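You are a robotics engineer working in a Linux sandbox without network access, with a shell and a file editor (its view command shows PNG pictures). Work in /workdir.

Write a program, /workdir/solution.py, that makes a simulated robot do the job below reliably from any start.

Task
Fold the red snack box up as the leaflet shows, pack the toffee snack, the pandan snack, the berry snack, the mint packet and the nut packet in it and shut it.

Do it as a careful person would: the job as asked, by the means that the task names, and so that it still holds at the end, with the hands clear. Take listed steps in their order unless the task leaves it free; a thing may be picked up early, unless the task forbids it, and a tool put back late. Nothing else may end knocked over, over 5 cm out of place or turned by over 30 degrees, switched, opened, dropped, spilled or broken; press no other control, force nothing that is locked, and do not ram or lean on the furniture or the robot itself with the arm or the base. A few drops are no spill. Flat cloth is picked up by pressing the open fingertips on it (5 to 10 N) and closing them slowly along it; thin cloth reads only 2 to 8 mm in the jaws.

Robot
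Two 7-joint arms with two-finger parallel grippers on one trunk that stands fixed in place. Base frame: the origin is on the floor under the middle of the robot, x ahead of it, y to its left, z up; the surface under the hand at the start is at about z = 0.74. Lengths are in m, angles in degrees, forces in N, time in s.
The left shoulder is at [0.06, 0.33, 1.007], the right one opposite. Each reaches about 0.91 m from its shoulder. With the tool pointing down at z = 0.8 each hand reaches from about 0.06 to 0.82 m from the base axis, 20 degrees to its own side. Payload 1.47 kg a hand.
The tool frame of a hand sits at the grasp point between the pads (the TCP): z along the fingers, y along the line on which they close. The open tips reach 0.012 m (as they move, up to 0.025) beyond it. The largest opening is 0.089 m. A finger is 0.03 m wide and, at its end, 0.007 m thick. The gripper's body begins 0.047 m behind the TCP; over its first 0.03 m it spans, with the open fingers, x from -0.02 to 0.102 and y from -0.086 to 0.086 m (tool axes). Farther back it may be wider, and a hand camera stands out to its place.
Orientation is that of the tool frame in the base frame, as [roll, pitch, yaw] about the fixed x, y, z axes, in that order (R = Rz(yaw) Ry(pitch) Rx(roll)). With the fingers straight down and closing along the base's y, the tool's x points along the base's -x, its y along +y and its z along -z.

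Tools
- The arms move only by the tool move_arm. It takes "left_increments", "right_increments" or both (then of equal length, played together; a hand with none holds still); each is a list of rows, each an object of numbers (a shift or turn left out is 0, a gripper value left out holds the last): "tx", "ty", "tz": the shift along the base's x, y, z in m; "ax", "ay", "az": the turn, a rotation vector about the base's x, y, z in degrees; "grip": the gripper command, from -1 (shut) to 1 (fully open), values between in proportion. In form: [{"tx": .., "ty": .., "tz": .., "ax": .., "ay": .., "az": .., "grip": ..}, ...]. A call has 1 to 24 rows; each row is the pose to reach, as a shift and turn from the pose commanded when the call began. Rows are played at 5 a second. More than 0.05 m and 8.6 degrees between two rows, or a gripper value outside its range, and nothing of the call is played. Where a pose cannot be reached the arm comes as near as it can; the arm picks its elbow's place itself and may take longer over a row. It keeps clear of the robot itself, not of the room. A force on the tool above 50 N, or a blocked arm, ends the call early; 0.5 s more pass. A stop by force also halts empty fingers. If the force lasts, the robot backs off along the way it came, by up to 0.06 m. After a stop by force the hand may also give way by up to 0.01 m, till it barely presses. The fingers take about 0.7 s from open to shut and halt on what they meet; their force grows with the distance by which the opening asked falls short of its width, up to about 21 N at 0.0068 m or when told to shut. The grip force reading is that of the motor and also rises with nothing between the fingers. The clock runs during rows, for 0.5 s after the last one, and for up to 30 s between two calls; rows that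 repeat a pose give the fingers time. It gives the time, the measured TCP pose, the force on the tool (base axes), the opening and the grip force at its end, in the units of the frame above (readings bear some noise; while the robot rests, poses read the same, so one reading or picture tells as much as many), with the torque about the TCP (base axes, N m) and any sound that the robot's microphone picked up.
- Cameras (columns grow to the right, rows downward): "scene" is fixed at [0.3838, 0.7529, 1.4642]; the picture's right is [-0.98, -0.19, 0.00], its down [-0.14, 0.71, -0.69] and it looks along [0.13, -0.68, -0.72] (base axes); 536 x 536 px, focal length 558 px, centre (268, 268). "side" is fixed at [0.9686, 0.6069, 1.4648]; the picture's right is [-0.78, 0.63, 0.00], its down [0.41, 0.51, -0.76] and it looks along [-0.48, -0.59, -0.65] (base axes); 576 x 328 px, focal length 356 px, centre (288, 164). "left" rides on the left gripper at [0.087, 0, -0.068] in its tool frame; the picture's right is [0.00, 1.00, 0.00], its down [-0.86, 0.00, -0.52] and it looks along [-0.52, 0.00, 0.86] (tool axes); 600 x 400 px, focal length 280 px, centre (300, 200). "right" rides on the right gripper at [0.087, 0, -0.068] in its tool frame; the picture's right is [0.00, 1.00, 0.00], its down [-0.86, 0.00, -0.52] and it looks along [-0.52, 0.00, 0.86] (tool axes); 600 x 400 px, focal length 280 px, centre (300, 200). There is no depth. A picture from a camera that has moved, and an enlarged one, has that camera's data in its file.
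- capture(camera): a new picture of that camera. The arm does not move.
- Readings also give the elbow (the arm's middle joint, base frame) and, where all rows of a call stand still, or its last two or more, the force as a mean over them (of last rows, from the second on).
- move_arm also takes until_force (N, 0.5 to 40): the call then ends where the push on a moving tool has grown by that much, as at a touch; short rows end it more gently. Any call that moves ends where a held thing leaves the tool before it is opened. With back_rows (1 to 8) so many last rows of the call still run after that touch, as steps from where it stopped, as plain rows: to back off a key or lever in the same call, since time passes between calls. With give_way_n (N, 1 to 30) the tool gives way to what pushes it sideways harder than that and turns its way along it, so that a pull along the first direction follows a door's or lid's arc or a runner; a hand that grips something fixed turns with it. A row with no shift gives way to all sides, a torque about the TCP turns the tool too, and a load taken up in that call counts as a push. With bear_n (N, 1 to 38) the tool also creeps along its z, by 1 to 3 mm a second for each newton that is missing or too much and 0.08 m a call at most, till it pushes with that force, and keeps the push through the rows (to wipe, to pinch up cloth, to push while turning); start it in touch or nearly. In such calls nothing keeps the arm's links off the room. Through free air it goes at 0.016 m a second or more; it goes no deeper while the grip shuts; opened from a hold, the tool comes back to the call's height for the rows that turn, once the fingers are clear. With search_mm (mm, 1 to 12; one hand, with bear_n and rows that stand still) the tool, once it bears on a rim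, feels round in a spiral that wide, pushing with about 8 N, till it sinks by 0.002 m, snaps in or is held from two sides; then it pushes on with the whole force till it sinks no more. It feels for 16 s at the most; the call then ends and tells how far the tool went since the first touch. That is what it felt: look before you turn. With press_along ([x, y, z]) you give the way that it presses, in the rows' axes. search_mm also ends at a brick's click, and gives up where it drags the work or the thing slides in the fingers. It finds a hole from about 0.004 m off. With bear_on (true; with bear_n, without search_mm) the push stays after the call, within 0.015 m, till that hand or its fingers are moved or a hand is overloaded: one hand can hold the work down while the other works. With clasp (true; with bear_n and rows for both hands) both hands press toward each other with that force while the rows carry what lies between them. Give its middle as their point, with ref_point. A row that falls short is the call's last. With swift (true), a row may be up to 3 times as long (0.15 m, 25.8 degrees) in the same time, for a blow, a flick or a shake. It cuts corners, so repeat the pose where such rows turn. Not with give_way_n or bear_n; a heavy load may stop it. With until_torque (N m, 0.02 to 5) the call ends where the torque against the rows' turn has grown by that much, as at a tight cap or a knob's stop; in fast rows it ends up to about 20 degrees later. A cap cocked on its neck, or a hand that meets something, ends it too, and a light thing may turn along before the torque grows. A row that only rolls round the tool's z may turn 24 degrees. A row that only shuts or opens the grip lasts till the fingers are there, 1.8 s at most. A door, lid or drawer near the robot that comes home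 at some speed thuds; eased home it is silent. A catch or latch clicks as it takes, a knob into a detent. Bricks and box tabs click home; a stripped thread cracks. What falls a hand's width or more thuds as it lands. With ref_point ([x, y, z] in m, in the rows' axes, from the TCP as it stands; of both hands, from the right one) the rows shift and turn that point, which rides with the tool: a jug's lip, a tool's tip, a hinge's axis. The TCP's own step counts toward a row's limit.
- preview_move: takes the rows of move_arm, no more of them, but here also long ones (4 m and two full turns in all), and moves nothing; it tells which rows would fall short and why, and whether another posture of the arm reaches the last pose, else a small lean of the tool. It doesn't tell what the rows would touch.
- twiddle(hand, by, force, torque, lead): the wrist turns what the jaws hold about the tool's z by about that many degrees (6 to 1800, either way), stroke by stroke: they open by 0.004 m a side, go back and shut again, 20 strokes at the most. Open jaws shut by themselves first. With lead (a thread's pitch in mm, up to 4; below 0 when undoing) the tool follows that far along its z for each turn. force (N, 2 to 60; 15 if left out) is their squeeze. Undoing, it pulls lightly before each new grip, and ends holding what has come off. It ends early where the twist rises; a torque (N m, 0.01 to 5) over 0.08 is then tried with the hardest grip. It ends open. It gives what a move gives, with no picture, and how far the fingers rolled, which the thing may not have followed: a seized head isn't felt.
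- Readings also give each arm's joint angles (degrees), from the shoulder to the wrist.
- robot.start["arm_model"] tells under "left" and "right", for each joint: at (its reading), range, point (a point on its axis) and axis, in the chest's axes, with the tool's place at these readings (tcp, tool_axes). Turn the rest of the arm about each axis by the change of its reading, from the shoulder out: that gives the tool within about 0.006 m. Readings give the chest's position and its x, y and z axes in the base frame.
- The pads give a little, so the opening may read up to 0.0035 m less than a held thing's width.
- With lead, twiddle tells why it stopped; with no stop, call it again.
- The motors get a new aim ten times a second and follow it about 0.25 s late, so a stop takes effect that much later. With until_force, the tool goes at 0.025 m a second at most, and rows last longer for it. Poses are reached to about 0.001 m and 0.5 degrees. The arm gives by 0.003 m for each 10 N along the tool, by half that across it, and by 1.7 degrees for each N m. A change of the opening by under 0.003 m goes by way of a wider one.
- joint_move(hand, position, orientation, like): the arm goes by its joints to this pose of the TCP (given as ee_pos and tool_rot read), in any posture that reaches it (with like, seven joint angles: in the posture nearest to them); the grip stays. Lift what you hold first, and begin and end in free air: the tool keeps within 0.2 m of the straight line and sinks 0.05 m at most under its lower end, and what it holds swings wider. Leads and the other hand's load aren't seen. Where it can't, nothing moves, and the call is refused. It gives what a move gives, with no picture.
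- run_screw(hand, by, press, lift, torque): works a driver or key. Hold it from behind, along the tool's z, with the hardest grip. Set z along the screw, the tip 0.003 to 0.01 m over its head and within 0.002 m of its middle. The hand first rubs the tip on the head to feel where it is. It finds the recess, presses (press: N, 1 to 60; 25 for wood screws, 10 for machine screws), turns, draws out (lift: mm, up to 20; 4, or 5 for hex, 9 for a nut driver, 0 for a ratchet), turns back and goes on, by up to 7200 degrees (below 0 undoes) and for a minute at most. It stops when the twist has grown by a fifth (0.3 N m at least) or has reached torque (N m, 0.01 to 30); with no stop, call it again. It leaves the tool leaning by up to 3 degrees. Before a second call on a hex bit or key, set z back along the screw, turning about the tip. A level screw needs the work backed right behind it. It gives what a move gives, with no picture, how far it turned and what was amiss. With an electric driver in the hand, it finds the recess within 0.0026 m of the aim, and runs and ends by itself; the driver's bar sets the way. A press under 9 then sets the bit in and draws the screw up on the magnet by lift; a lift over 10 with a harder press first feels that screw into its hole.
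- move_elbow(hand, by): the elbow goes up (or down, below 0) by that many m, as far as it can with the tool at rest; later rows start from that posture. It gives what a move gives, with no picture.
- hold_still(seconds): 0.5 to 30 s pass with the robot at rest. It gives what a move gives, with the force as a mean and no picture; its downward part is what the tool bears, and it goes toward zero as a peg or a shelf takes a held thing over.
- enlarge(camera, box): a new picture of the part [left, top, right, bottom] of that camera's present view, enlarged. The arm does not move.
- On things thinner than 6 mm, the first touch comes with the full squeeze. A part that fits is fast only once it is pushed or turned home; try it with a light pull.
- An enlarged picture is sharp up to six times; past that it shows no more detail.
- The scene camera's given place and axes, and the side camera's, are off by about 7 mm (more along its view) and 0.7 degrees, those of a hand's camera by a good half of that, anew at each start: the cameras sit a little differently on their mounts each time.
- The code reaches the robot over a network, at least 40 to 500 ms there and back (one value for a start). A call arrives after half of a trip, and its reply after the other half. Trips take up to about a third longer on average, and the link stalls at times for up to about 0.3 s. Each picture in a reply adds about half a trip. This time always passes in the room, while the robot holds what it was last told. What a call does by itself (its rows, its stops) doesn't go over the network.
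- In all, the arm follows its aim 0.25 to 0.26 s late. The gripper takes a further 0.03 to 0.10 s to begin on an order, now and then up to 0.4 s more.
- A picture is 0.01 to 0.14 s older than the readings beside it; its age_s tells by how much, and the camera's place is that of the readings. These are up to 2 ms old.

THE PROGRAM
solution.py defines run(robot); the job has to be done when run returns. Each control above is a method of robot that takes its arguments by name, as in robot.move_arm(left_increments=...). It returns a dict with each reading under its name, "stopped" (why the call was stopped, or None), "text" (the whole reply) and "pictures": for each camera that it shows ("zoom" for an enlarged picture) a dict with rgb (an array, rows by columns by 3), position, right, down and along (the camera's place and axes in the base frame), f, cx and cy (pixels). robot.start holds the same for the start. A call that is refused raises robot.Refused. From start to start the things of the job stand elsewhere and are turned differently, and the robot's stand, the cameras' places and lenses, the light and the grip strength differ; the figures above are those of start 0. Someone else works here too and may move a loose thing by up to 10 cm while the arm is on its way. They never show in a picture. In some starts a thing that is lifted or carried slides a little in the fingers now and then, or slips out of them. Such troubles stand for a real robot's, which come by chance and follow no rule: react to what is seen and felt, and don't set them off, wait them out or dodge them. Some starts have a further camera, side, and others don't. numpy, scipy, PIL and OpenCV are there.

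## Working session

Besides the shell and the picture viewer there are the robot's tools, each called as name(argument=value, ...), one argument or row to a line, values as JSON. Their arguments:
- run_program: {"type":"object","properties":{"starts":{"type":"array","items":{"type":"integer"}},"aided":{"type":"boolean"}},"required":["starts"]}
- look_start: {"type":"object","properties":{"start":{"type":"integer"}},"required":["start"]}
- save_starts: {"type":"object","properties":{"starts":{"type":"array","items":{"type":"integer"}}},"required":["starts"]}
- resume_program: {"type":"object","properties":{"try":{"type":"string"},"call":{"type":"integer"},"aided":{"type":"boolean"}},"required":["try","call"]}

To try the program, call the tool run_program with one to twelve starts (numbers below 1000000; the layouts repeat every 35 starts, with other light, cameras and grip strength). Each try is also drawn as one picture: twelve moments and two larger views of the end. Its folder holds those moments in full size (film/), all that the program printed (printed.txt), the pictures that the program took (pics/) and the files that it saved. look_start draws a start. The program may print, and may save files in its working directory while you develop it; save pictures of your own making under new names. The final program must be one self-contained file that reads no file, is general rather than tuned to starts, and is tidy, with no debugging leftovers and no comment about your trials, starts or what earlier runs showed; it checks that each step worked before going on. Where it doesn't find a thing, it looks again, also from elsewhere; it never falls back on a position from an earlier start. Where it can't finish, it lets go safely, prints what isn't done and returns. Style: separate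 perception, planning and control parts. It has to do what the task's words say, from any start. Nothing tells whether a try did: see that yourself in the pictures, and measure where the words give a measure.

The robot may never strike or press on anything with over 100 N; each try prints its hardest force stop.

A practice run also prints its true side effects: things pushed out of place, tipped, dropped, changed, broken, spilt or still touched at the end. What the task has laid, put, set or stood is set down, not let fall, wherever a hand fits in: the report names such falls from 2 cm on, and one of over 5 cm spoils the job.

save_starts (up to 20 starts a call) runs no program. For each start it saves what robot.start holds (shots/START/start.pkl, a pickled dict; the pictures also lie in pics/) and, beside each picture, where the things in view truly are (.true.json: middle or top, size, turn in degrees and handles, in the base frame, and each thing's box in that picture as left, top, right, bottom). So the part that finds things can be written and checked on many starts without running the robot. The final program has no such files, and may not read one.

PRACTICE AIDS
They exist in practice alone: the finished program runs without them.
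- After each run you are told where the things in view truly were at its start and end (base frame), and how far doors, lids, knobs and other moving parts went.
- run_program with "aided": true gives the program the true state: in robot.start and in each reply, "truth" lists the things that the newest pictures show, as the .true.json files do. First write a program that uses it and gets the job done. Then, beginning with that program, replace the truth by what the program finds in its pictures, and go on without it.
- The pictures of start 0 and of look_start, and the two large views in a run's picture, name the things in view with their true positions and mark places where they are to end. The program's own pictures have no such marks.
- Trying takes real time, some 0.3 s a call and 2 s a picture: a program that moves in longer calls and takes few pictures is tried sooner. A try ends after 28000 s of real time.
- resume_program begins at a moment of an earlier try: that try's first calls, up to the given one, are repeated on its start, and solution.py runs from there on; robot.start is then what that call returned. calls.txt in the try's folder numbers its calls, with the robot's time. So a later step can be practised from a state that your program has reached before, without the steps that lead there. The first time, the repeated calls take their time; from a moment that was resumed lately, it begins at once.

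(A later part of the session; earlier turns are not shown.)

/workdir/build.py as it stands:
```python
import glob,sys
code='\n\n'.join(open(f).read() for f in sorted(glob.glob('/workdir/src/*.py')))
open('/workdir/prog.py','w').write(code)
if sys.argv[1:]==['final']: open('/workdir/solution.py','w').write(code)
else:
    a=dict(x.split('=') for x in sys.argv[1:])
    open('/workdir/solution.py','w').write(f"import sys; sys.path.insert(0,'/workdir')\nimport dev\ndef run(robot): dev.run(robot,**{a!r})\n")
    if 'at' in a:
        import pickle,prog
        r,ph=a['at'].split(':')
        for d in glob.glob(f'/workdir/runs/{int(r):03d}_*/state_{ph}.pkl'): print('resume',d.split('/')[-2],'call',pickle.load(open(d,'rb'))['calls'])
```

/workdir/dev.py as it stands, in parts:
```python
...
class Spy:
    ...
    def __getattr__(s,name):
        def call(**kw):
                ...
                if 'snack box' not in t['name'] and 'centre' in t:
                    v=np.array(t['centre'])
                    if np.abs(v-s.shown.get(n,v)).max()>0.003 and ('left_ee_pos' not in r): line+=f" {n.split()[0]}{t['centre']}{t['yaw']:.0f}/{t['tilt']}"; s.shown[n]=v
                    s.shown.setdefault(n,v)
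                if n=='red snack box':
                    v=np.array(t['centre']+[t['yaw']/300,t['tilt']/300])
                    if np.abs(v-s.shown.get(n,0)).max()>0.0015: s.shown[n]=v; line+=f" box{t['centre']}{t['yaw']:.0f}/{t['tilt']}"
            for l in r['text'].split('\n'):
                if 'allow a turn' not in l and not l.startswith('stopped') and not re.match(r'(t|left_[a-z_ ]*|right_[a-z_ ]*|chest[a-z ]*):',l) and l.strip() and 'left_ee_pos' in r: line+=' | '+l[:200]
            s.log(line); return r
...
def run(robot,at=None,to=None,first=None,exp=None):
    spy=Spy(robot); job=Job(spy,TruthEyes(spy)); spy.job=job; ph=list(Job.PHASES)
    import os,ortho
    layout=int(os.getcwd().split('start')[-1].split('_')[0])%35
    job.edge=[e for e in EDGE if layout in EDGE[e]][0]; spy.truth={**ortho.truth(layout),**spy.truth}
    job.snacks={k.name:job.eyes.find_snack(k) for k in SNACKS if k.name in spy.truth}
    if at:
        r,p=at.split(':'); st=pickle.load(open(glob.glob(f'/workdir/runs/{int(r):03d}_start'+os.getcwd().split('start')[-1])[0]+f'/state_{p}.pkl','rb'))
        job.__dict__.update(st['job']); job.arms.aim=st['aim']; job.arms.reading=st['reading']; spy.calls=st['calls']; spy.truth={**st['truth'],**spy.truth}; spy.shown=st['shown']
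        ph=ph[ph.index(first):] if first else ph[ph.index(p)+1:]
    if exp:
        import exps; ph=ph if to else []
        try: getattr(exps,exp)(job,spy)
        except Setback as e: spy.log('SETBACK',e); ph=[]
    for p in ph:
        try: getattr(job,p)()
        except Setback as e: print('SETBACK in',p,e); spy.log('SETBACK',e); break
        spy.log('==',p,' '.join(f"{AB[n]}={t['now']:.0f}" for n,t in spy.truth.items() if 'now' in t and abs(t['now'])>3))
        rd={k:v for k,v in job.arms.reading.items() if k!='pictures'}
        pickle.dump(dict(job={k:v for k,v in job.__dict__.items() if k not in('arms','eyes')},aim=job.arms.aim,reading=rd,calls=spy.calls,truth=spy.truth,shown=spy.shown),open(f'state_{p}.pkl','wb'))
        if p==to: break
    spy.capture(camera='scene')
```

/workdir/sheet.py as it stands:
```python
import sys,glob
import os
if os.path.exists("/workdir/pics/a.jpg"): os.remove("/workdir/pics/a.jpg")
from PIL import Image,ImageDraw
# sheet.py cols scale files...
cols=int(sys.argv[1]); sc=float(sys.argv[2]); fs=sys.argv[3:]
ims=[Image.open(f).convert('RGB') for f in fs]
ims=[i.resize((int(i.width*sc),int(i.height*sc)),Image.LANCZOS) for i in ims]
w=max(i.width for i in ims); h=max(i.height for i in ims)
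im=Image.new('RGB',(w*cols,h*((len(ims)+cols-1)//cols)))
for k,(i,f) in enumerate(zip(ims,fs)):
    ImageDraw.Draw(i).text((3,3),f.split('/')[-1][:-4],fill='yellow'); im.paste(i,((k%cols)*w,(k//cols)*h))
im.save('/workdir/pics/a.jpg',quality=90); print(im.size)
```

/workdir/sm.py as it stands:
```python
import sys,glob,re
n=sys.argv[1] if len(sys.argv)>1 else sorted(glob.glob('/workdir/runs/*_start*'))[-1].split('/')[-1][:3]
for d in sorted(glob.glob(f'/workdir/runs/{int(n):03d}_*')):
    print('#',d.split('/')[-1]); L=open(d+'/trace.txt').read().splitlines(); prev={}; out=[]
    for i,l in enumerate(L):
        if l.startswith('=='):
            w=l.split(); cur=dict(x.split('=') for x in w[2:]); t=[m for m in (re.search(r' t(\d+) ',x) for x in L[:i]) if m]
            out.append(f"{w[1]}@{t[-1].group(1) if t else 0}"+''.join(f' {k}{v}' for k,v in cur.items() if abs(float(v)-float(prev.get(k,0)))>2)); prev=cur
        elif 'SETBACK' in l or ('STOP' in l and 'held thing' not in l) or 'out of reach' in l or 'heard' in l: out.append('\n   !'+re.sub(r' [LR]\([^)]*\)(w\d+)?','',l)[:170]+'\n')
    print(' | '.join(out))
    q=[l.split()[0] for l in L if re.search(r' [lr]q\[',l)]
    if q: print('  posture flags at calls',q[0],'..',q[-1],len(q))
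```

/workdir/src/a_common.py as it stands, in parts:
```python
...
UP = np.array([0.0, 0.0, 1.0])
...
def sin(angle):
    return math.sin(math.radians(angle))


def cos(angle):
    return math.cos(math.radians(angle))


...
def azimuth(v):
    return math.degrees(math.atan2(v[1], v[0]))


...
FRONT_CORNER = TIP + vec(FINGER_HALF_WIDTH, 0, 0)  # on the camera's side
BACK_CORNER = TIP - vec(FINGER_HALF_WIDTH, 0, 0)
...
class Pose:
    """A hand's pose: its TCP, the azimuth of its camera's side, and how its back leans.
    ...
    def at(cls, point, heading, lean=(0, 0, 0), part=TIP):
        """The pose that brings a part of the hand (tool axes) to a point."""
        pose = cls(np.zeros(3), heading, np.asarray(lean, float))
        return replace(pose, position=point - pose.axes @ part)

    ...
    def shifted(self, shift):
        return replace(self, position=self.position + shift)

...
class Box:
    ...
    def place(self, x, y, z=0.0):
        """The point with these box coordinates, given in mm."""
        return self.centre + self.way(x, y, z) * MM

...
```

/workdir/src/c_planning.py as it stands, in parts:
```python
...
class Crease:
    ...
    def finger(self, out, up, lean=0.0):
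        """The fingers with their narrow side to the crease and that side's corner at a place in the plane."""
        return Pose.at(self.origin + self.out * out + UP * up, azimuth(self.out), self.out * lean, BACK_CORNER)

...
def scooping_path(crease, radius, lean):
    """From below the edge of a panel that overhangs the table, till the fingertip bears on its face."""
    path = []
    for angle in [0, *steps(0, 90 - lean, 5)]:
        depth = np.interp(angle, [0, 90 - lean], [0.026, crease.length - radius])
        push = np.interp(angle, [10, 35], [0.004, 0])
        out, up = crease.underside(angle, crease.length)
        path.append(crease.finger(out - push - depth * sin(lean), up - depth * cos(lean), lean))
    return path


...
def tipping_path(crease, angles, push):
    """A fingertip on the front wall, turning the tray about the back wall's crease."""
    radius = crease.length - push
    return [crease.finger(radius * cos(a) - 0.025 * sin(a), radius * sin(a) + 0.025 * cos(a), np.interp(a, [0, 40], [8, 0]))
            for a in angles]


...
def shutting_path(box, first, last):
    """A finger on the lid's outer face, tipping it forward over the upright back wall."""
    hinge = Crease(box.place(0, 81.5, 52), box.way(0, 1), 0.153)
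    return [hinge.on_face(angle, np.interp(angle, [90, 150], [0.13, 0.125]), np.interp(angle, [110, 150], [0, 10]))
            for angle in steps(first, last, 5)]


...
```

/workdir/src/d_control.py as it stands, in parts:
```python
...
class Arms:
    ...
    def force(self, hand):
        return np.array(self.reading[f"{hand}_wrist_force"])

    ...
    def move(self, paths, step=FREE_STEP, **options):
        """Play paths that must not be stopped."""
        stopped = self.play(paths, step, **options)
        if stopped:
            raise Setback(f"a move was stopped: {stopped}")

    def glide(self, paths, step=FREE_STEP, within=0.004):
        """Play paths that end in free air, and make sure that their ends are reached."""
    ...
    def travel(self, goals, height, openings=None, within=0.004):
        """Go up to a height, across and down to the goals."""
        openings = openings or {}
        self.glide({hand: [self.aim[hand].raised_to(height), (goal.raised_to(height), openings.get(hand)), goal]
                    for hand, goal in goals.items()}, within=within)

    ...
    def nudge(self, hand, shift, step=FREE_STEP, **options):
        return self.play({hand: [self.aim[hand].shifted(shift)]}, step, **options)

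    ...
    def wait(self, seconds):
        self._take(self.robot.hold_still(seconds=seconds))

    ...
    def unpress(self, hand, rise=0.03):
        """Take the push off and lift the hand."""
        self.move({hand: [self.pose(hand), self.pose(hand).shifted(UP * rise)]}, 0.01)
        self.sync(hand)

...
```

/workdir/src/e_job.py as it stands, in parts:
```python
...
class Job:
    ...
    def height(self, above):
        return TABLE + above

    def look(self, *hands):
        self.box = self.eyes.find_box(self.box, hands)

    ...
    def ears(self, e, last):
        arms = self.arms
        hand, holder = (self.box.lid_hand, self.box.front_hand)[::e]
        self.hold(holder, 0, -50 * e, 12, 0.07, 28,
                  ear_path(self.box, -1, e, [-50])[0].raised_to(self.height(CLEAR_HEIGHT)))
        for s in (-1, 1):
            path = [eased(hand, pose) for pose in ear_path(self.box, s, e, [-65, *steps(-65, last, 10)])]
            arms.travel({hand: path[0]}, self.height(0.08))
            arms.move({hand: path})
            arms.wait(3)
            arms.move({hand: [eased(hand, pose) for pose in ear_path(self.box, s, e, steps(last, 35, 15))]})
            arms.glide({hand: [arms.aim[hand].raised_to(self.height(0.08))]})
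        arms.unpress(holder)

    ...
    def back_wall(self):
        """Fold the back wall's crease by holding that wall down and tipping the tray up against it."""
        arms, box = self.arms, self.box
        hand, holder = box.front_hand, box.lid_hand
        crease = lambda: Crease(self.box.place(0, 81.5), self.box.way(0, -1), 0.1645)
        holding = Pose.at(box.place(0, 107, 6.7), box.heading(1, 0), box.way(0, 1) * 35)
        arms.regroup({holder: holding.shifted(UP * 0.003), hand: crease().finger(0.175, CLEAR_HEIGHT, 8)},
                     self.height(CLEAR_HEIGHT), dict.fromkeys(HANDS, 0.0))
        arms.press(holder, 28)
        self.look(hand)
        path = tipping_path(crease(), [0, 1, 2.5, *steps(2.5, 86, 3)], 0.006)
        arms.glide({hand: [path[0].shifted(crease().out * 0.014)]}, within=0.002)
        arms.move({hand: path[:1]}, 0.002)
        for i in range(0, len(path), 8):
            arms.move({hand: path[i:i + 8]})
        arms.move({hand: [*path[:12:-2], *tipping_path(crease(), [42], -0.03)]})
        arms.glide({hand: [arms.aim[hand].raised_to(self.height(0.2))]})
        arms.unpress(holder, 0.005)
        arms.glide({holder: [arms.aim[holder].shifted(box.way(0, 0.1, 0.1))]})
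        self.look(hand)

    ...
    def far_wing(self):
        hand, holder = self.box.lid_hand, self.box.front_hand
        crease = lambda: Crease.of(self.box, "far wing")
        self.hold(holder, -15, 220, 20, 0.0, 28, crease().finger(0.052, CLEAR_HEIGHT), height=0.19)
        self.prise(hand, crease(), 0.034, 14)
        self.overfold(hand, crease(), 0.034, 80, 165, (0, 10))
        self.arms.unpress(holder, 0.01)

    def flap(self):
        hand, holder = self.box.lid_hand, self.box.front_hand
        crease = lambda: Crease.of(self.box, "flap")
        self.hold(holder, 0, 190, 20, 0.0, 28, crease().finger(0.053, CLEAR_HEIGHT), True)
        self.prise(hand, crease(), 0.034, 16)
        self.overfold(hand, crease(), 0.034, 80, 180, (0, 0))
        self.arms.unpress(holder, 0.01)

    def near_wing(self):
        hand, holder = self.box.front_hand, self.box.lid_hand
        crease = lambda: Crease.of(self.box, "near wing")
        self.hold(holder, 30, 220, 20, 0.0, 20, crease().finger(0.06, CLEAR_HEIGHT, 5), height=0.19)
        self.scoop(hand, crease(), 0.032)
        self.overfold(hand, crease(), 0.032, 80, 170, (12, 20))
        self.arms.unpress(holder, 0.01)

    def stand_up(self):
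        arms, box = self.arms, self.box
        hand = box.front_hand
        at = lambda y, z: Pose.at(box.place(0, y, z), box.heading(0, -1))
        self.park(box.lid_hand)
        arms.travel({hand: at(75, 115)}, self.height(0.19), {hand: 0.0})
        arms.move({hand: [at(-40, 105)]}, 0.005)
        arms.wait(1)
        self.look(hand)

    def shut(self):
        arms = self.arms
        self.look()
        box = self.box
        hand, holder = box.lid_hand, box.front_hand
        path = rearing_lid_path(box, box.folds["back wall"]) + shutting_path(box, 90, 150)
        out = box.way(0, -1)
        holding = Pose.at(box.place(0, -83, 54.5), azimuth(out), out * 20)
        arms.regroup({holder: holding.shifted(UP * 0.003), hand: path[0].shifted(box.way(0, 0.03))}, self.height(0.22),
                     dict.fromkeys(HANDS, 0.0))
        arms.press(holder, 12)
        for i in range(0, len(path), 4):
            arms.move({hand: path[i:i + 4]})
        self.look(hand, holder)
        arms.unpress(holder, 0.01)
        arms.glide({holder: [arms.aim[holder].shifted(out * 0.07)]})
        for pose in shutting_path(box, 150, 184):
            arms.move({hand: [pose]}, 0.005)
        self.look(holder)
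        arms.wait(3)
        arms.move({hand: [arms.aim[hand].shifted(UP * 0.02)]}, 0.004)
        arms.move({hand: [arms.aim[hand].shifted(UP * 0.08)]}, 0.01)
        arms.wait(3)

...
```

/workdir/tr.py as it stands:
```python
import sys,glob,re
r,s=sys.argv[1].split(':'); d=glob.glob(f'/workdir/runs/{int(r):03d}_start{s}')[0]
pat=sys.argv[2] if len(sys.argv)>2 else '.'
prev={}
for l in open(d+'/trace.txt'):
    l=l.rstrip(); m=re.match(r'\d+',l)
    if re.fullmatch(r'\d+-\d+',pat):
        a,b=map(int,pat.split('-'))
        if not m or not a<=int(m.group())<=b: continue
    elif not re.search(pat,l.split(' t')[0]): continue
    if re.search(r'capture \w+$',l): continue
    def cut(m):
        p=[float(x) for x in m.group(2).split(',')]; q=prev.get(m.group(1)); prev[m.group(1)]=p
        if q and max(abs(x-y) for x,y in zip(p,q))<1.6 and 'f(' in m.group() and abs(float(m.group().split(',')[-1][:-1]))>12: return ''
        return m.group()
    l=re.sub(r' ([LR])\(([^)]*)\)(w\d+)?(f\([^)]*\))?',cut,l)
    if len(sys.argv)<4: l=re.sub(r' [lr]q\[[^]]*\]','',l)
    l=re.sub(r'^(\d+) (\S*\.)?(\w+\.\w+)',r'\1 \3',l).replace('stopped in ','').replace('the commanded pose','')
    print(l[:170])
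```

run_program(
  starts=[0,3,33,4],
  aided=true,
)

```text
start 0: the program ran to its end; ended at 665 s after 312 calls; force stops 0; side effects: snack box lid is still touched; picture: runs/057_start0/film.png
truly, at the start (base frame, m): red snack box middle [0.535, 0.119, 0.741], turned -176.0 degrees; toffee snack middle [0.687, -0.411, 0.749], turned 133.0 degrees; red snack box inside top [0.535, 0.117, 0.743], turned -176.0 degrees; pandan snack middle [0.433, -0.387, 0.749], turned -42.0 degrees; berry snack middle [0.43, -0.238, 0.749], turned 86.0 degrees; mint packet middle [0.369, 0.374, 0.749], turned 16.0 degrees; nut packet middle [0.721, 0.301, 0.75], turned 128.0 degrees; red snack box lid flap middle [0.556, -0.19, 0.741], turned to 0.0 degrees (shut 90.0, open 0.0); red snack box right lid wing middle [0.442, -0.103, 0.741], turned to 0.0 degrees (shut 90.0, open 0.0); red snack box lid middle [0.549, -0.092, 0.741], turned to 0.0 degrees (shut 90.0, open 0.0); red snack box right front ear middle [0.41, 0.218, 0.741], turned to -0.0 degrees (shut 90.0, open 0.0); red snack box right side middle [0.417, 0.111, 0.741], turned to 0.0 degrees (shut 90.0, open 0.0); red snack box front wall middle [0.528, 0.227, 0.741], turned to -0.0 degrees (shut 90.0, open 0.0); red snack box wall top middle [0.526, 0.256, 0.741], turned to -0.0 degrees (shut 90.0, open 0.0); red snack box inner wall middle [0.524, 0.286, 0.741], turned to -0.0 degrees (shut 90.0, open 0.0); red snack box left lid wing middle [0.657, -0.088, 0.741], turned to 0.0 degrees (shut 90.0, open 0.0)
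truly, at the end (base frame, m): red snack box middle [0.424, 0.095, 0.741], turned -178.0 degrees; toffee snack middle [0.461, 0.088, 0.752], turned -88.0 degrees; red snack box inside top [0.424, 0.094, 0.743], turned -178.0 degrees; pandan snack middle [0.386, 0.087, 0.752], turned 94.0 degrees; berry snack middle [0.459, 0.087, 0.77], turned 92.0 degrees; mint packet middle [0.39, 0.104, 0.77], turned -88.0 degrees; nut packet middle [0.392, 0.062, 0.771], turned 92.0 degrees; red snack box lid flap middle [0.423, 0.14, 0.865], turned to 99.8 degrees (shut 90.0, open 0.0); red snack box lid middle [0.425, 0.069, 0.839], turned to 61.0 degrees (shut 90.0, open 0.0); red snack box wall top middle [0.422, 0.174, 0.795], turned to 78.3 degrees (shut 90.0, open 0.0); red snack box front wall middle [0.422, 0.177, 0.768], turned to 89.6 degrees (shut 90.0, open 0.0); red snack box inner wall middle [0.422, 0.17, 0.77], turned to 100.8 degrees (shut 90.0, open 0.0); red snack box right front ear middle [0.36, 0.172, 0.768], turned to 89.6 degrees (shut 90.0, open 0.0); red snack box left front ear middle [0.484, 0.175, 0.768], turned to 89.6 degrees (shut 90.0, open 0.0); red snack box right lid wing middle [0.339, 0.081, 0.825], turned to 93.4 degrees (shut 90.0, open 0.0); red snack box left lid wing middle [0.508, 0.086, 0.825], turned to 98.9 degrees (shut 90.0, open 0.0)
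truly, parts that move: red snack box lid flap turns from 90 (shut) to 0 (open) degrees: 0 at the start, 0 to 172 on the way, 99.8 at the end; red snack box right lid wing turns from 90 (shut) to 0 (open) degrees: 0 at the start, 0 to 160.1 on the way, 93.4 at the end; red snack box lid turns from 90 (shut) to 0 (open) degrees: 0 at the start, -1.2 to 92.3 on the way, 61 at the end; red snack box right front ear turns from 90 (shut) to 0 (open) degrees: -0 at the start, -54.2 to 139.3 on the way, 89.6 at the end; red snack box right side turns from 90 (shut) to 0 (open) degrees: 0 at the start, 0 to 153.6 on the way, 88.7 at the end; red snack box front wall turns from 90 (shut) to 0 (open) degrees: -0 at the start, -0 to 92.5 on the way, 89.6 at the end; red snack box wall top turns from 90 (shut) to 0 (open) degrees: -0 at the start, -0 to 81.8 on the way, 78.3 at the end; red snack box inner wall turns from 90 (shut) to 0 (open) degrees: -0 at the start, -0 to 123 on the way, 100.8 at the end

start 3: the program ran to its end; ended at 662 s after 316 calls; force stops 1, the hardest at 54 N; side effects: snack box lid is still touched; picture: runs/057_start3/film.png
truly, at the start (base frame, m): red snack box middle [0.57, -0.011, 0.741], turned 8.0 degrees; toffee snack middle [0.435, -0.213, 0.749], turned -6.0 degrees; red snack box inside top [0.57, -0.009, 0.743], turned 8.0 degrees; pandan snack middle [0.514, -0.358, 0.749], turned -91.0 degrees; berry snack middle [0.667, -0.256, 0.749], turned 157.0 degrees; mint packet middle [0.499, 0.465, 0.749], turned 154.0 degrees; nut packet middle [0.58, 0.44, 0.75], turned 95.0 degrees; red snack box left front ear middle [0.469, -0.134, 0.741], turned to -0.0 degrees (shut 90.0, open 0.0); red snack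 box left lid wing middle [0.432, 0.186, 0.741], turned to 0.0 degrees (shut 90.0, open 0.0); red snack box left back ear middle [0.437, 0.079, 0.741], turned to 0.0 degrees (shut 90.0, open 0.0); red snack box left side middle [0.453, -0.028, 0.741], turned to 0.0 degrees (shut 90.0, open 0.0); red snack box wall top middle [0.59, -0.147, 0.741], turned to -0.0 degrees (shut 90.0, open 0.0); red snack box inner wall middle [0.595, -0.176, 0.741], turned to -0.0 degrees (shut 90.0, open 0.0); red snack box front wall middle [0.586, -0.118, 0.741], turned to -0.0 degrees (shut 90.0, open 0.0); red snack box lid middle [0.539, 0.198, 0.741], turned to 0.0 degrees (shut 90.0, open 0.0); red snack box back wall middle [0.554, 0.097, 0.741], turned to -0.0 degrees (shut 90.0, open 0.0)
truly, at the end (base frame, m): red snack box middle [0.481, -0.025, 0.741], turned 0.0 degrees; toffee snack middle [0.515, -0.015, 0.752], turned 90.0 degrees; red snack box inside top [0.481, -0.023, 0.743], turned 0.0 degrees; pandan snack middle [0.447, -0.017, 0.752], turned 90.0 degrees; berry snack middle [0.514, -0.017, 0.77], turned -90.0 degrees; nut packet middle [0.448, 0.007, 0.771], turned -90.0 degrees; red snack box lid middle [0.481, -0.017, 0.816], turned to 73.3 degrees (shut 90.0, open 0.0); red snack box lid flap middle [0.48, -0.094, 0.816], turned to 95.4 degrees (shut 90.0, open 0.0); red snack box wall top middle [0.48, -0.103, 0.794], turned to 91.2 degrees (shut 90.0, open 0.0); red snack box front wall middle [0.48, -0.107, 0.768], turned to 89.5 degrees (shut 90.0, open 0.0); red snack box inner wall middle [0.48, -0.1, 0.768], turned to 88.0 degrees (shut 90.0, open 0.0); red snack box right lid wing middle [0.565, -0.026, 0.798], turned to 98.7 degrees (shut 90.0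, open 0.0); red snack box left lid wing middle [0.395, -0.026, 0.798], turned to 93.6 degrees (shut 90.0, open 0.0); red snack box left front ear middle [0.418, -0.103, 0.768], turned to 89.6 degrees (shut 90.0, open 0.0); red snack box right front ear middle [0.543, -0.104, 0.768], turned to 89.6 degrees (shut 90.0, open 0.0); red snack box left side middle [0.389, -0.024, 0.768], turned to 89.3 degrees (shut 90.0, open 0.0)
truly, parts that move: red snack box left front ear turns from 90 (shut) to 0 (open) degrees: -0 at the start, -51.1 to 141.9 on the way, 89.6 at the end; red snack box left lid wing turns from 90 (shut) to 0 (open) degrees: 0 at the start, 0 to 160.3 on the way, 93.6 at the end; red snack box left back ear turns from 90 (shut) to 0 (open) degrees: 0 at the start, -51.1 to 146.5 on the way, 83.1 at the end; red snack box left side turns from 90 (shut) to 0 (open) degrees: 0 at the start, 0 to 152.8 on the way, 89.3 at the end; red snack box wall top turns from 90 (shut) to 0 (open) degrees: -0 at the start, -0 to 91.2 on the way, 91.2 at the end; red snack box inner wall turns from 90 (shut) to 0 (open) degrees: -0 at the start, -0 to 123.1 on the way, 88 at the end; red snack box front wall turns from 90 (shut) to 0 (open) degrees: -0 at the start, -0 to 92.4 on the way, 89.5 at the end; red snack box lid turns from 90 (shut) to 0 (open) degrees: 0 at the start, -1.4 to 73.3 on the way, 73.3 at the end
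SETBACK in shut a move was stopped: stopped in row 3 (left hand): the force on the tool passed its limit at 54 N (the readings are from after the stop); the commanded pose is now the measured one

start 33: the program ran to its end; ended at 725 s after 322 calls; force stops 0; side effects: snack box lid is still touched; picture: runs/057_start33/film.png
truly, at the start (base frame, m): red snack box middle [0.58, -0.169, 0.741], turned -13.0 degrees; toffee snack middle [0.667, -0.507, 0.749], turned -101.0 degrees; red snack box inside top [0.58, -0.168, 0.743], turned -13.0 degrees; pandan snack middle [0.478, -0.459, 0.749], turned 90.0 degrees; berry snack middle [0.799, -0.366, 0.749], turned -14.0 degrees; mint packet middle [0.509, 0.35, 0.749], turned 66.0 degrees; nut packet middle [0.534, 0.443, 0.75], turned 85.0 degrees; red snack box left lid wing middle [0.525, 0.065, 0.741], turned to 0.0 degrees (shut 90.0, open 0.0); red snack box lid middle [0.629, 0.036, 0.741], turned to 0.0 degrees (shut 90.0, open 0.0); red snack box lid flap middle [0.652, 0.132, 0.741], turned to 0.0 degrees (shut 90.0, open 0.0); red snack box left back ear middle [0.49, -0.037, 0.741], turned to 0.0 degrees (shut 90.0, open 0.0); red snack box back wall middle [0.605, -0.064, 0.741], turned to -0.0 degrees (shut 90.0, open 0.0); red snack box left front ear middle [0.44, -0.246, 0.741], turned to -0.0 degrees (shut 90.0, open 0.0); red snack box inner wall middle [0.541, -0.332, 0.741], turned to -0.0 degrees (shut 90.0, open 0.0); red snack box wall top middle [0.548, -0.304, 0.741], turned to -0.0 degrees (shut 90.0, open 0.0); red snack box right lid wing middle [0.734, 0.015, 0.741], turned to 0.0 degrees (shut 90.0, open 0.0)
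truly, at the end (base frame, m): red snack box middle [0.485, -0.147, 0.741], turned -1.0 degrees; toffee snack middle [0.519, -0.137, 0.752], turned 89.0 degrees; red snack box inside top [0.485, -0.146, 0.743], turned -1.0 degrees; pandan snack middle [0.452, -0.136, 0.752], turned -91.0 degrees; berry snack middle [0.521, -0.135, 0.77], turned 89.0 degrees; mint packet middle [0.452, -0.159, 0.77], turned -91.0 degrees; nut packet middle [0.452, -0.114, 0.771], turned -91.0 degrees; red snack box lid flap middle [0.485, -0.193, 0.863], turned to 100.9 degrees (shut 90.0, open 0.0); red snack box lid middle [0.486, -0.122, 0.839], turned to 61.6 degrees (shut 90.0, open 0.0); red snack box wall top middle [0.484, -0.226, 0.795], turned to 80.3 degrees (shut 90.0, open 0.0); red snack box front wall middle [0.484, -0.229, 0.768], turned to 89.5 degrees (shut 90.0, open 0.0); red snack box inner wall middle [0.485, -0.222, 0.77], turned to 98.8 degrees (shut 90.0, open 0.0); red snack box left front ear middle [0.422, -0.225, 0.768], turned to 89.6 degrees (shut 90.0, open 0.0); red snack box right front ear middle [0.547, -0.227, 0.768], turned to 89.6 degrees (shut 90.0, open 0.0); red snack box left lid wing middle [0.4, -0.135, 0.824], turned to 93.6 degrees (shut 90.0, open 0.0); red snack box right lid wing middle [0.569, -0.137, 0.824], turned to 98.8 degrees (shut 90.0, open 0.0)
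truly, parts that move: red snack box left lid wing turns from 90 (shut) to 0 (open) degrees: 0 at the start, 0 to 160.3 on the way, 93.6 at the end; red snack box lid turns from 90 (shut) to 0 (open) degrees: 0 at the start, -0.3 to 92.4 on the way, 61.6 at the end; red snack box lid flap turns from 90 (shut) to 0 (open) degrees: 0 at the start, 0 to 172 on the way, 100.9 at the end; red snack box left back ear turns from 90 (shut) to 0 (open) degrees: 0 at the start, -28.1 to 147 on the way, 83.3 at the end; red snack box back wall turns from 90 (shut) to 0 (open) degrees: -0 at the start, -0.1 to 88.2 on the way, 31.3 at the end; red snack box left front ear turns from 90 (shut) to 0 (open) degrees: -0 at the start, -28.1 to 139.4 on the way, 89.6 at the end; red snack box inner wall turns from 90 (shut) to 0 (open) degrees: -0 at the start, -0 to 123.8 on the way, 98.8 at the end; red snack box wall top turns from 90 (shut) to 0 (open) degrees: -0 at the start, -0 to 81.3 on the way, 80.3 at the end

start 4: the program ran to its end; ended at 616 s after 317 calls; force stops 0; side effects: snack box lid is still touched; picture: runs/057_start4/film.png
truly, at the start (base frame, m): red snack box middle [0.649, -0.008, 0.741], turned -5.0 degrees; toffee snack middle [0.54, -0.321, 0.749], turned 126.0 degrees; red snack box inside top [0.649, -0.006, 0.743], turned -5.0 degrees; pandan snack middle [0.686, -0.296, 0.749], turned -89.0 degrees; berry snack middle [0.774, -0.226, 0.749], turned -100.0 degrees; mint packet middle [0.783, 0.432, 0.749], turned 10.0 degrees; nut packet middle [0.644, 0.42, 0.75], turned 114.0 degrees; red snack box left back ear middle [0.54, 0.109, 0.741], turned to 0.0 degrees (shut 90.0, open 0.0); red snack box left lid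 wing middle [0.559, 0.215, 0.741], turned to 0.0 degrees (shut 90.0, open 0.0); red snack box left side middle [0.531, 0.002, 0.741], turned to 0.0 degrees (shut 90.0, open 0.0); red snack box back wall middle [0.658, 0.1, 0.741], turned to -0.0 degrees (shut 90.0, open 0.0); red snack box lid middle [0.666, 0.203, 0.741], turned to 0.0 degrees (shut 90.0, open 0.0); red snack box left front ear middle [0.523, -0.106, 0.741], turned to -0.0 degrees (shut 90.0, open 0.0); red snack box lid flap middle [0.674, 0.301, 0.741], turned to 0.0 degrees (shut 90.0, open 0.0); red snack box inner wall middle [0.636, -0.175, 0.741], turned to -0.0 degrees (shut 90.0, open 0.0); red snack box wall top middle [0.638, -0.146, 0.741], turned to -0.0 degrees (shut 90.0, open 0.0)
truly, at the end (base frame, m): red snack box middle [0.526, -0.06, 0.741], turned -2.0 degrees; toffee snack middle [0.562, -0.052, 0.752], turned -92.0 degrees; red snack box inside top [0.526, -0.058, 0.743], turned -2.0 degrees; pandan snack middle [0.494, -0.049, 0.752], turned -92.0 degrees; berry snack middle [0.563, -0.051, 0.77], turned -92.0 degrees; mint packet middle [0.493, -0.071, 0.77], turned -92.0 degrees; nut packet middle [0.495, -0.027, 0.771], turned 88.0 degrees; red snack box lid flap middle [0.525, -0.107, 0.861], turned to 100.5 degrees (shut 90.0, open 0.0); red snack box lid middle [0.527, -0.035, 0.838], turned to 62.2 degrees (shut 90.0, open 0.0); red snack box wall top middle [0.524, -0.139, 0.795], turned to 81.3 degrees (shut 90.0, open 0.0); red snack box front wall middle [0.524, -0.142, 0.768], turned to 89.5 degrees (shut 90.0, open 0.0); red snack box inner wall middle [0.524, -0.135, 0.769], turned to 97.9 degrees (shut 90.0, open 0.0); red snack box left front ear middle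 [0.461, -0.137, 0.768], turned to 89.6 degrees (shut 90.0, open 0.0); red snack box right front ear middle [0.586, -0.14, 0.768], turned to 89.6 degrees (shut 90.0, open 0.0); red snack box left lid wing middle [0.441, -0.047, 0.823], turned to 93.3 degrees (shut 90.0, open 0.0); red snack box right lid wing middle [0.61, -0.052, 0.823], turned to 98.6 degrees (shut 90.0, open 0.0)
truly, parts that move: red snack box left back ear turns from 90 (shut) to 0 (open) degrees: 0 at the start, -54 to 146.6 on the way, 82.7 at the end; red snack box left lid wing turns from 90 (shut) to 0 (open) degrees: 0 at the start, 0 to 160.3 on the way, 93.3 at the end; red snack box left side turns from 90 (shut) to 0 (open) degrees: 0 at the start, 0 to 153.6 on the way, 88.8 at the end; red snack box back wall turns from 90 (shut) to 0 (open) degrees: -0 at the start, -0.1 to 87.1 on the way, 27.3 at the end; red snack box lid turns from 90 (shut) to 0 (open) degrees: 0 at the start, -1.3 to 92.4 on the way, 62.2 at the end; red snack box left front ear turns from 90 (shut) to 0 (open) degrees: -0 at the start, -54 to 140.8 on the way, 89.6 at the end; red snack box lid flap turns from 90 (shut) to 0 (open) degrees: 0 at the start, 0 to 172 on the way, 100.5 at the end; red snack box inner wall turns from 90 (shut) to 0 (open) degrees: -0 at the start, -0 to 122.9 on the way, 97.9 at the end
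```

```bash
cd /workdir && python sm.py 57 && python tr.py 57:33 'shut' | tail -32
```

```text
# 057_start0
clear@27 | slide_blank@45 | 
   !26 hold.regroup.raise_elbows t58 | right hand out of reach, approached as far as the arm can: row 1
 | near_side@88 rfe-26 rs88 rbe-26 | far_side@140 lfe-17 ls86 lbe-17 | 
   !63 hold.regroup.raise_elbows t148 | left hand out of reach, approached as far as the arm can: row 1
 | front_ears@188 rfe79 rs84 lfe80 ls82 | back_ears@230 rbe84 lbe82 | front_up@264 rfe86 F74 T7 I6 ls80 | 
   !137 front_over.<genexpr>.press_home t294f(-4.4,13.2,21.7)f(-1.5,-2.6,27.0) heard=click, click *click I=100 T=80 rs=89 | heard: click, click
 | front_over@302 rfe90 rs89 F90 T81 I98 lfe90 ls89 | back_wall@334 T78 I101 B30 | far_wing@381 lw99 | flap@424 fl101 | near_wing@467 rw94 | stand_up@487 | pack@614 | shut@660 L61
  posture flags at calls 9 .. 25 13
# 057_start3
clear@28 | slide_blank@49 | 
   !28 hold.regroup.raise_elbows t62 | right hand out of reach, approached as far as the arm can: row 1
 | near_side@90 lfe-24 lbe-24 ls87 | far_side@143 rfe-12 rs85 rbe-12 | front_ears@187 lfe81 ls84 rfe80 rs81 | back_ears@230 lbe84 rbe84 | front_up@262 lfe86 T11 I6 F73 | 
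   !138 front_over.<genexpr>.press_home t295f(-3.6,-4.3,34.0)f(-7.9,13.5,24.9) heard=click, click *click I=100 T=80 | heard: click, click
 | front_over@303 lfe90 ls89 T81 I98 F90 rfe90 rs89 | back_wall@338 B29 | far_wing@384 rw99 | flap@430 fl101 | near_wing@474 lw94 B26 | stand_up@494 B30 fl96 | pack@625 | 
   !315 shut t662f(-0.8,-0.0,3.6) STOP stopped in row 3 (left hand): the force on the tool passed its limit at 54 N (th box[0.481, -0.025, 0.741]0/0 T=91 I=88 | stops so far:
 | 
   !SETBACK a move was stopped: stopped in row 3 (left hand): the force on the tool passed its limit at 54 N (the readings are from after the stop); the commanded pose is now

  posture flags at calls 20 .. 309 44
# 057_start33
clear@0 | slide_blank@33 | 
   !19 hold.regroup.raise_elbows t46 | right hand out of reach, approached as far as the arm can: row 1
 | near_side@76 lbe-12 lfe-12 ls85 | 
   !36 hold.regroup.raise_elbows t90 | right hand out of reach, approached as far as the arm can: row 1
 | far_side@136 rfe-12 rs85 rbe-12 | front_ears@181 lfe80 rfe79 rs82 | back_ears@227 lbe84 rbe84 | front_up@266 lfe86 I7 T7 F74 | 
   !131 front_over.<genexpr>.press_home t299f(-1.1,-4.7,31.2)f(-7.2,13.2,26.4) heard=click, click *click I=99 T=80 | heard: click, click
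 | front_over@306 lfe90 I98 T81 F90 rfe90 ls89 rs89 | back_wall@344 B30 | far_wing@394 rw99 | flap@444 fl101 | near_wing@488 lw94 | stand_up@508 | pack@670 | shut@720 L62
  posture flags at calls 3 .. 20 14
# 057_start4
clear@26 | slide_blank@44 | 
   !27 hold.regroup.raise_elbows t56 | right hand out of reach, approached as far as the arm can: row 1
 | near_side@83 lbe-26 ls88 lfe-26 | far_side@134 rfe-12 rs85 rbe-12 | front_ears@176 ls84 lfe80 rfe80 rs81 | back_ears@217 lbe83 rbe83 | front_up@249 I7 T8 F73 rfe85 | 
   !140 front_over.<genexpr>.press_home t279f(0.7,-6.8,25.0)f(-5.9,14.1,26.5) heard=click, click *click I=100 T=80 | heard: click, click
 | front_over@286 ls89 lfe90 I97 T82 F90 rfe90 rs89 | back_wall@316 B29 | far_wing@360 rw99 | flap@402 fl101 | near_wing@442 lw93 B25 | stand_up@460 | 
   !257 pick.travel.glide t518 | left hand out of reach, approached as far as the arm can: row 10 (row 10: the arm is stretched; short by 0.01 m and 1.0 degrees)
 | pack@571 | shut@612 L62
  posture flags at calls 5 .. 25 4
292 regroup.glide t675 L(-2,306,220.6) R(-0,-81,219.3)
293 regroup.glide t678 L(-0,306,36.0) R(-2,-83,58.0)
294 shut.press t679 R(-2,-83,55.1)f(-2.0,-0.1,8.3)
295 shut.press t680
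296 shut t682 L(-1,259,73.1)
297 shut t684 L(-1,226,118.1)
298 shut t686 L(-1,187,151.4) L=3
299 shut t688 L(-1,142,174.9) L=5
300 shut t689 L(-1,75,181.9)f(0.8,1.5,-0.4) L=9
301 shut t691 L(-2,34,165.0) R(-1,-83,54.9)f(-0.2,-0.2,11.4) L=29
302 shut t693 L(-1,2,135.0)f(0.1,1.2,1.2) L=49
303 shut t694 L(0,-11,115.6)f(-0.5,0.3,1.7) R(-1,-83,54.9)f(-0.6,0.1,11.4) L=60
307 shut.unpress t697 R(-3,-83,64.8)
308 shut.glide t698 R(-3,-153,64.9)f(0.9,1.2,0.9)
309 shut t700 L(-0,-16,106.6) L=64
310 shut t702 L(0,-20,97.0) L=69
311 shut t703 L(0,-24,86.2) L=74
312 shut t705 L(-0,-27,76.1)f(0.9,-0.2,1.8) L=79
313 shut t706 L(-1,-28,65.1)f(-0.8,1.3,1.0) L=86
314 shut t708 L(-1,-29,55.2) L=92
315 shut t709 L(0,-30,53.4)f(-4.7,5.1,13.8)
318 shut.wait t715
319 shut t717 L(-2,-28,64.3) L=87
320 shut t720 L(-2,-28,142.9) L=62
321 shut.wait t724
== shut lw=94 L=62 fl=101 lbe=83 B=31 lfe=90 I=99 T=80 rw=99 F=90 rfe=90 ls=89 rs=89 rbe=83
```

View /workdir/runs/057_start33/film.png

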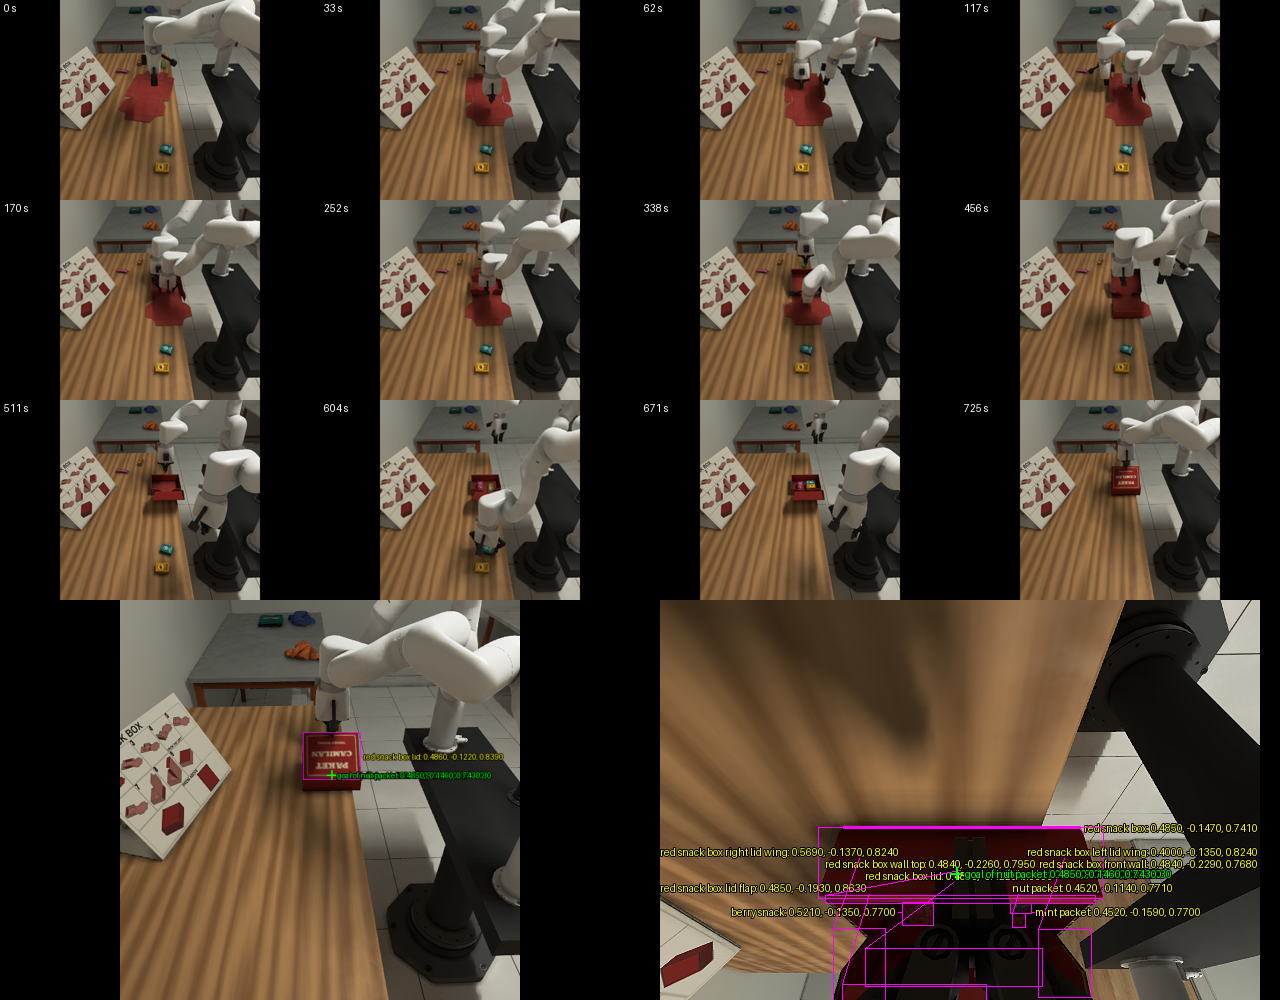

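```bash
cd /workdir
ls pics | head -40; ls runs/00[0-9]*/pics | grep -i zoom | head; python tr.py 57:3 'stand_up|near_wing' | tail -12;  python tr.py 57:0 'back_wall' 
```

```text
a.jpg
sheet0.jpg
sheet1.jpg
sheet2.jpg
001_zoom.json
001_zoom.png
002_zoom.json
002_zoom.png
003_zoom.json
003_zoom.png
004_zoom.json
004_zoom.png
005_zoom.json
005_zoom.png
213 near_wing.scoop t460 R(-112,225,27.2)f(-3.7,-0.6,-0.9) lw=74
214 near_wing.overfold t464 R(-71,227,8.2)f(-3.2,-3.8,7.9) lw=160
215 overfold.wait t469 R(-71,227,8.2)f(-3.4,-3.3,7.5)
216 near_wing.overfold t471 R(-136,225,29.5) lw=94
217 overfold.glide t473 R(-137,226,86.5)
218 near_wing.unpress t474 L(34,211,17.1) box[0.474, -0.011, 0.771]0/22
== near_wing lfe=90 lw=94 lbe=83 ls=89 T=81 I=98 F=90 B=26 fl=101 rfe=90 rw=99 rs=89 rbe=83
220 travel.glide t484 R(-56,138,188.8)
221 travel.glide t488 R(1,76,115.9)
222 stand_up t494 R(1,-40,104.9)
223 stand_up.wait t496
== stand_up lfe=90 lw=94 lbe=83 ls=89 T=80 I=99 F=90 B=30 fl=96 rfe=90 rw=99 rs=89 rbe=83
142 regroup.glide t307 L(-0,-108,83.7) R(-1,106,85.6)
143 regroup.glide t308 L(1,-109,82.5) R(-1,107,9.5)
144 back_wall.press t310 R(-2,108,4.5)f(-0.5,1.0,11.7)
145 back_wall.press t312
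148 back_wall.glide t314 L(0,-107,22.6) R(-3,111,4.2)f(-6.2,5.1,35.3)
149 back_wall t317 L(-0,-98,22.5)f(-1.4,-10.2,1.4)
150 back_wall t319 L(-0,-84,70.5)f(-2.0,-13.8,5.1) box[0.421, 0.09, 0.765]-178/17 B=17
151 back_wall t322 L(-0,-41,127.2)f(-7.6,-12.6,12.3) box[0.421, 0.073, 0.795]-178/42 B=42 I=100 T=79 lbe=85
152 back_wall t324 L(0,23,161.3)f(-5.6,-4.8,12.9) box[0.422, 0.044, 0.816]-178/67 B=67 rbe=88 lbe=88
153 back_wall t326 L(0,83,165.9)f(-2.7,1.5,11.0) box[0.423, 0.015, 0.823]-178/88 B=88 rbe=89 lbe=89
154 back_wall t329 L(-0,-60,147.8) box[0.421, 0.083, 0.782]-178/30 B=30 rbe=83 lbe=83
155 back_wall.glide t330 L(-0,-62,200.4)
156 back_wall.unpress t332 R(-4,111,9.3) box[0.421, 0.083, 0.782]-178/29
157 back_wall.glide t334 R(-5,214,108.8)
== back_wall rfe=90 rs=89 F=90 T=78 I=101 rbe=83 B=30 lfe=90 ls=89 lbe=83
```

```bash
cd /workdir && ls -d runs/00[0-9]*/pics/*zoom.png | head; python sheet.py 3 0.8 $(ls -d runs/00[0-9]*/pics/*zoom.png | head -5)
```

```text
runs/003_start18/pics/001_zoom.png
runs/003_start18/pics/002_zoom.png
runs/003_start18/pics/003_zoom.png
runs/003_start18/pics/004_zoom.png
runs/003_start18/pics/005_zoom.png
runs/004_start11/pics/005_zoom.png
runs/004_start11/pics/006_zoom.png
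runs/004_start11/pics/009_zoom.png
runs/004_start11/pics/010_zoom.png
runs/004_start11/pics/013_zoom.png
(1284, 856)
```

View /workdir/pics/a.jpg

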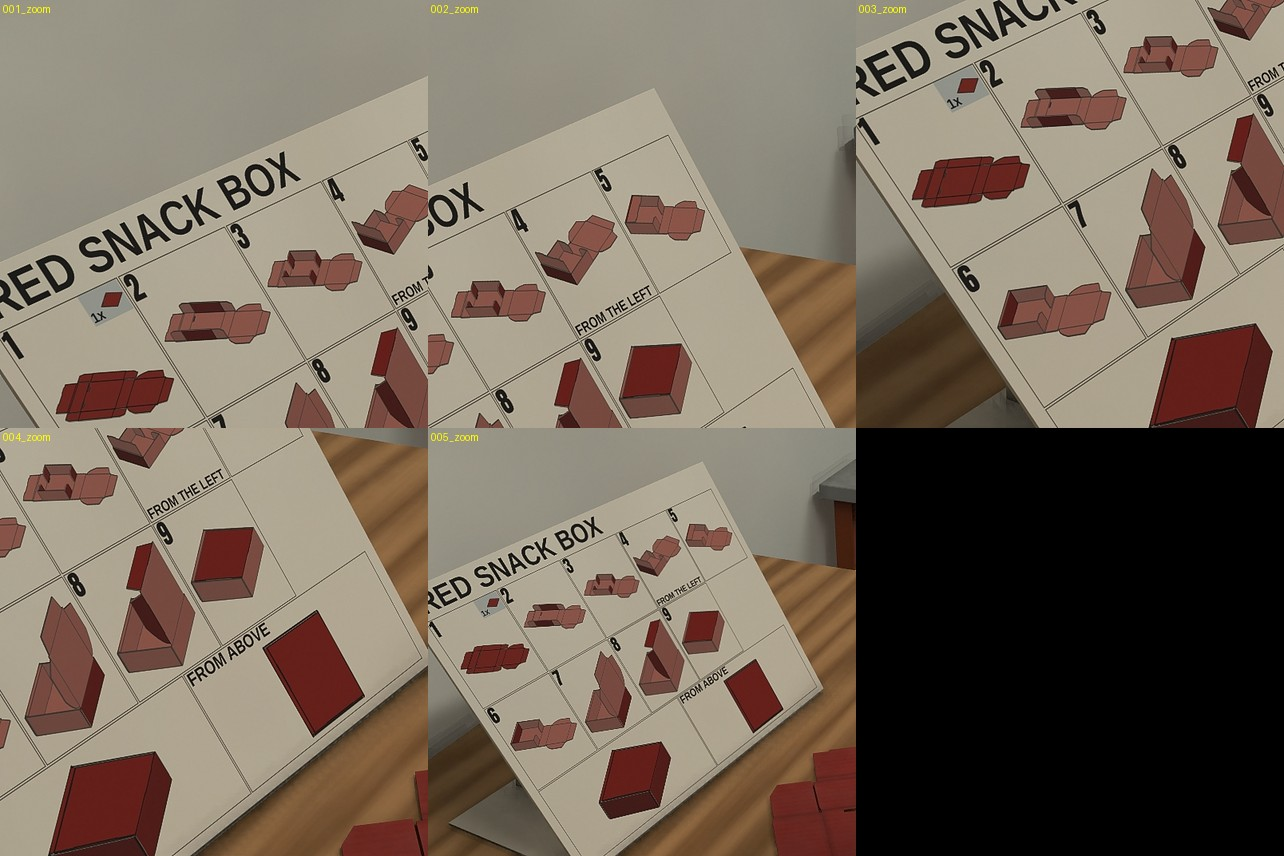

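```bash
cd /workdir && cat > ed.py <<'E'
def sub(f,a,b):
    s=open(f).read(); assert s.count(a)==1,(f,a,s.count(a)); open(f,'w').write(s.replace(a,b))
def cut(f,a,b,new):
    s=open(f).read(); i=s.index(a); j=s.index(b,i) if b else len(s); open(f,'w').write(s[:i]+new+s[j:])
A,B,C,D,E=['/workdir/src/'+x for x in('a_common.py','b_perception.py','c_planning.py','d_control.py','e_job.py')]
E
python - <<'E'
from ed import *
sub(C,'''    radius = crease.length - push
    return [crease.finger(radius * cos(a) - 0.025 * sin(a), radius * sin(a) + 0.025 * cos(a), np.interp(a, [0, 40], [8, 0]))
            for a in angles]''','''    path = []
    for angle in angles:
        radius = crease.length - push + np.interp(angle, [0, 40], [0, 0.003])
        path.append(crease.finger(radius * cos(angle) - 0.025 * sin(angle), radius * sin(angle) + 0.025 * cos(angle),
                                  np.interp(angle, [0, 40], [8, 0])))
    return path''')
sub(C,'''np.interp(angle, [90, 150], [0.13, 0.125]), np.interp(angle, [110, 150], [0, 10]))''','''np.interp(angle, [90, 150], [0.125, 0.105]), np.interp(angle, [110, 150], [0, 10]))''')
sub(E,'''        for i in range(0, len(path), 8):
            arms.move({hand: path[i:i + 8]})
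''','''        arms.move({hand: path})
        arms.wait(5)
''')
sub(E,"0.034, 80, 165, (0, 10))","0.034, 80, self.v[1] - 5, (0, 10))")
sub(E,"0.034, 80, 180, (0, 0))","0.034, 80, self.v[0], (0, 0))")
sub(E,"0.032, 80, 170, (12, 20))","0.032, 80, self.v[1] + 5, (12, 20))")
sub(E,'''        arms.travel({hand: at(75, 115)}, self.height(0.19), {hand: 0.0})
''','''        arms.glide({hand: [at(75, 100)]}, 0.015)
''')
sub(E,"at(-40, 105)","at(-50, 95)")
cut(E,'        self.look(hand, holder)\n        arms.unpress(holder, 0.01)',None,'''        arms.unpress(holder, 0.01)
        tuck = lambda y, z: Pose.at(box.place(0, y, z), azimuth(out), out * 12, BACK_CORNER)
        arms.glide({holder: [tuck(-110, 75)]})
        arms.move({hand: shutting_path(box, 150, 160)}, 0.005)
        self.look(holder)
        for y, z in ((-85, 68), (-75, 65), (-66, 64)):
            arms.move({holder: [tuck(y, z)]}, 0.004)
        self.look(holder)
        arms.move({hand: shutting_path(box, 160, 165)}, 0.003)
        arms.move({hand: shutting_path(box, 165, 169)}, 0.003)
        arms.move({holder: [tuck(-110, 75)]}, 0.006)
        self.look(holder)
        for first in (169, 173, 177, 180):
            arms.move({hand: shutting_path(box, first, first + 4)}, 0.003)
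            if arms.force(hand)[2] > 20: break
        self.look(holder)
        arms.nudge(hand, out * 0.006, 0.002)
        arms.nudge(hand, out * 0.006, 0.002)
        arms.glide({holder: [Pose.at(box.place(0, -58, 62), azimuth(out), out * 25, FRONT_CORNER)]})
        for i in range(5):
            arms.nudge(holder, -UP * 0.004, 0.002)
            if arms.force(holder)[2] > 18: break
        arms.wait(8)
        self.look(holder)
        arms.unpress(holder, 0.05)
        arms.unpress(hand, 0.01)
        arms.move({hand: [arms.aim[hand].shifted(UP * 0.12)]}, 0.01)
        arms.wait(5)

    PHASES = ("clear slide_blank near_side far_side front_ears back_ears front_up front_over back_wall "
              "near_wing far_wing flap stand_up shut").split()
''')
sub('dev.py',"    if at:\n","    job.v={33:(153,165),4:(130,165),0:(161,155),3:(145,143)}.get(layout,(153,165)); spy.watch=()\n    if at:\n")
sub('dev.py',"        try: getattr(job,p)()","        if p=='shut': spy.watch='L B fl'.split()\n        try: getattr(job,p)()")
sub('dev.py',"if 'allow a turn' not in l and","if 'allow a turn' not in l and 'raise_elbows' not in who and")
E
python build.py && python -c "import prog"
```

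```text
(no output)
```

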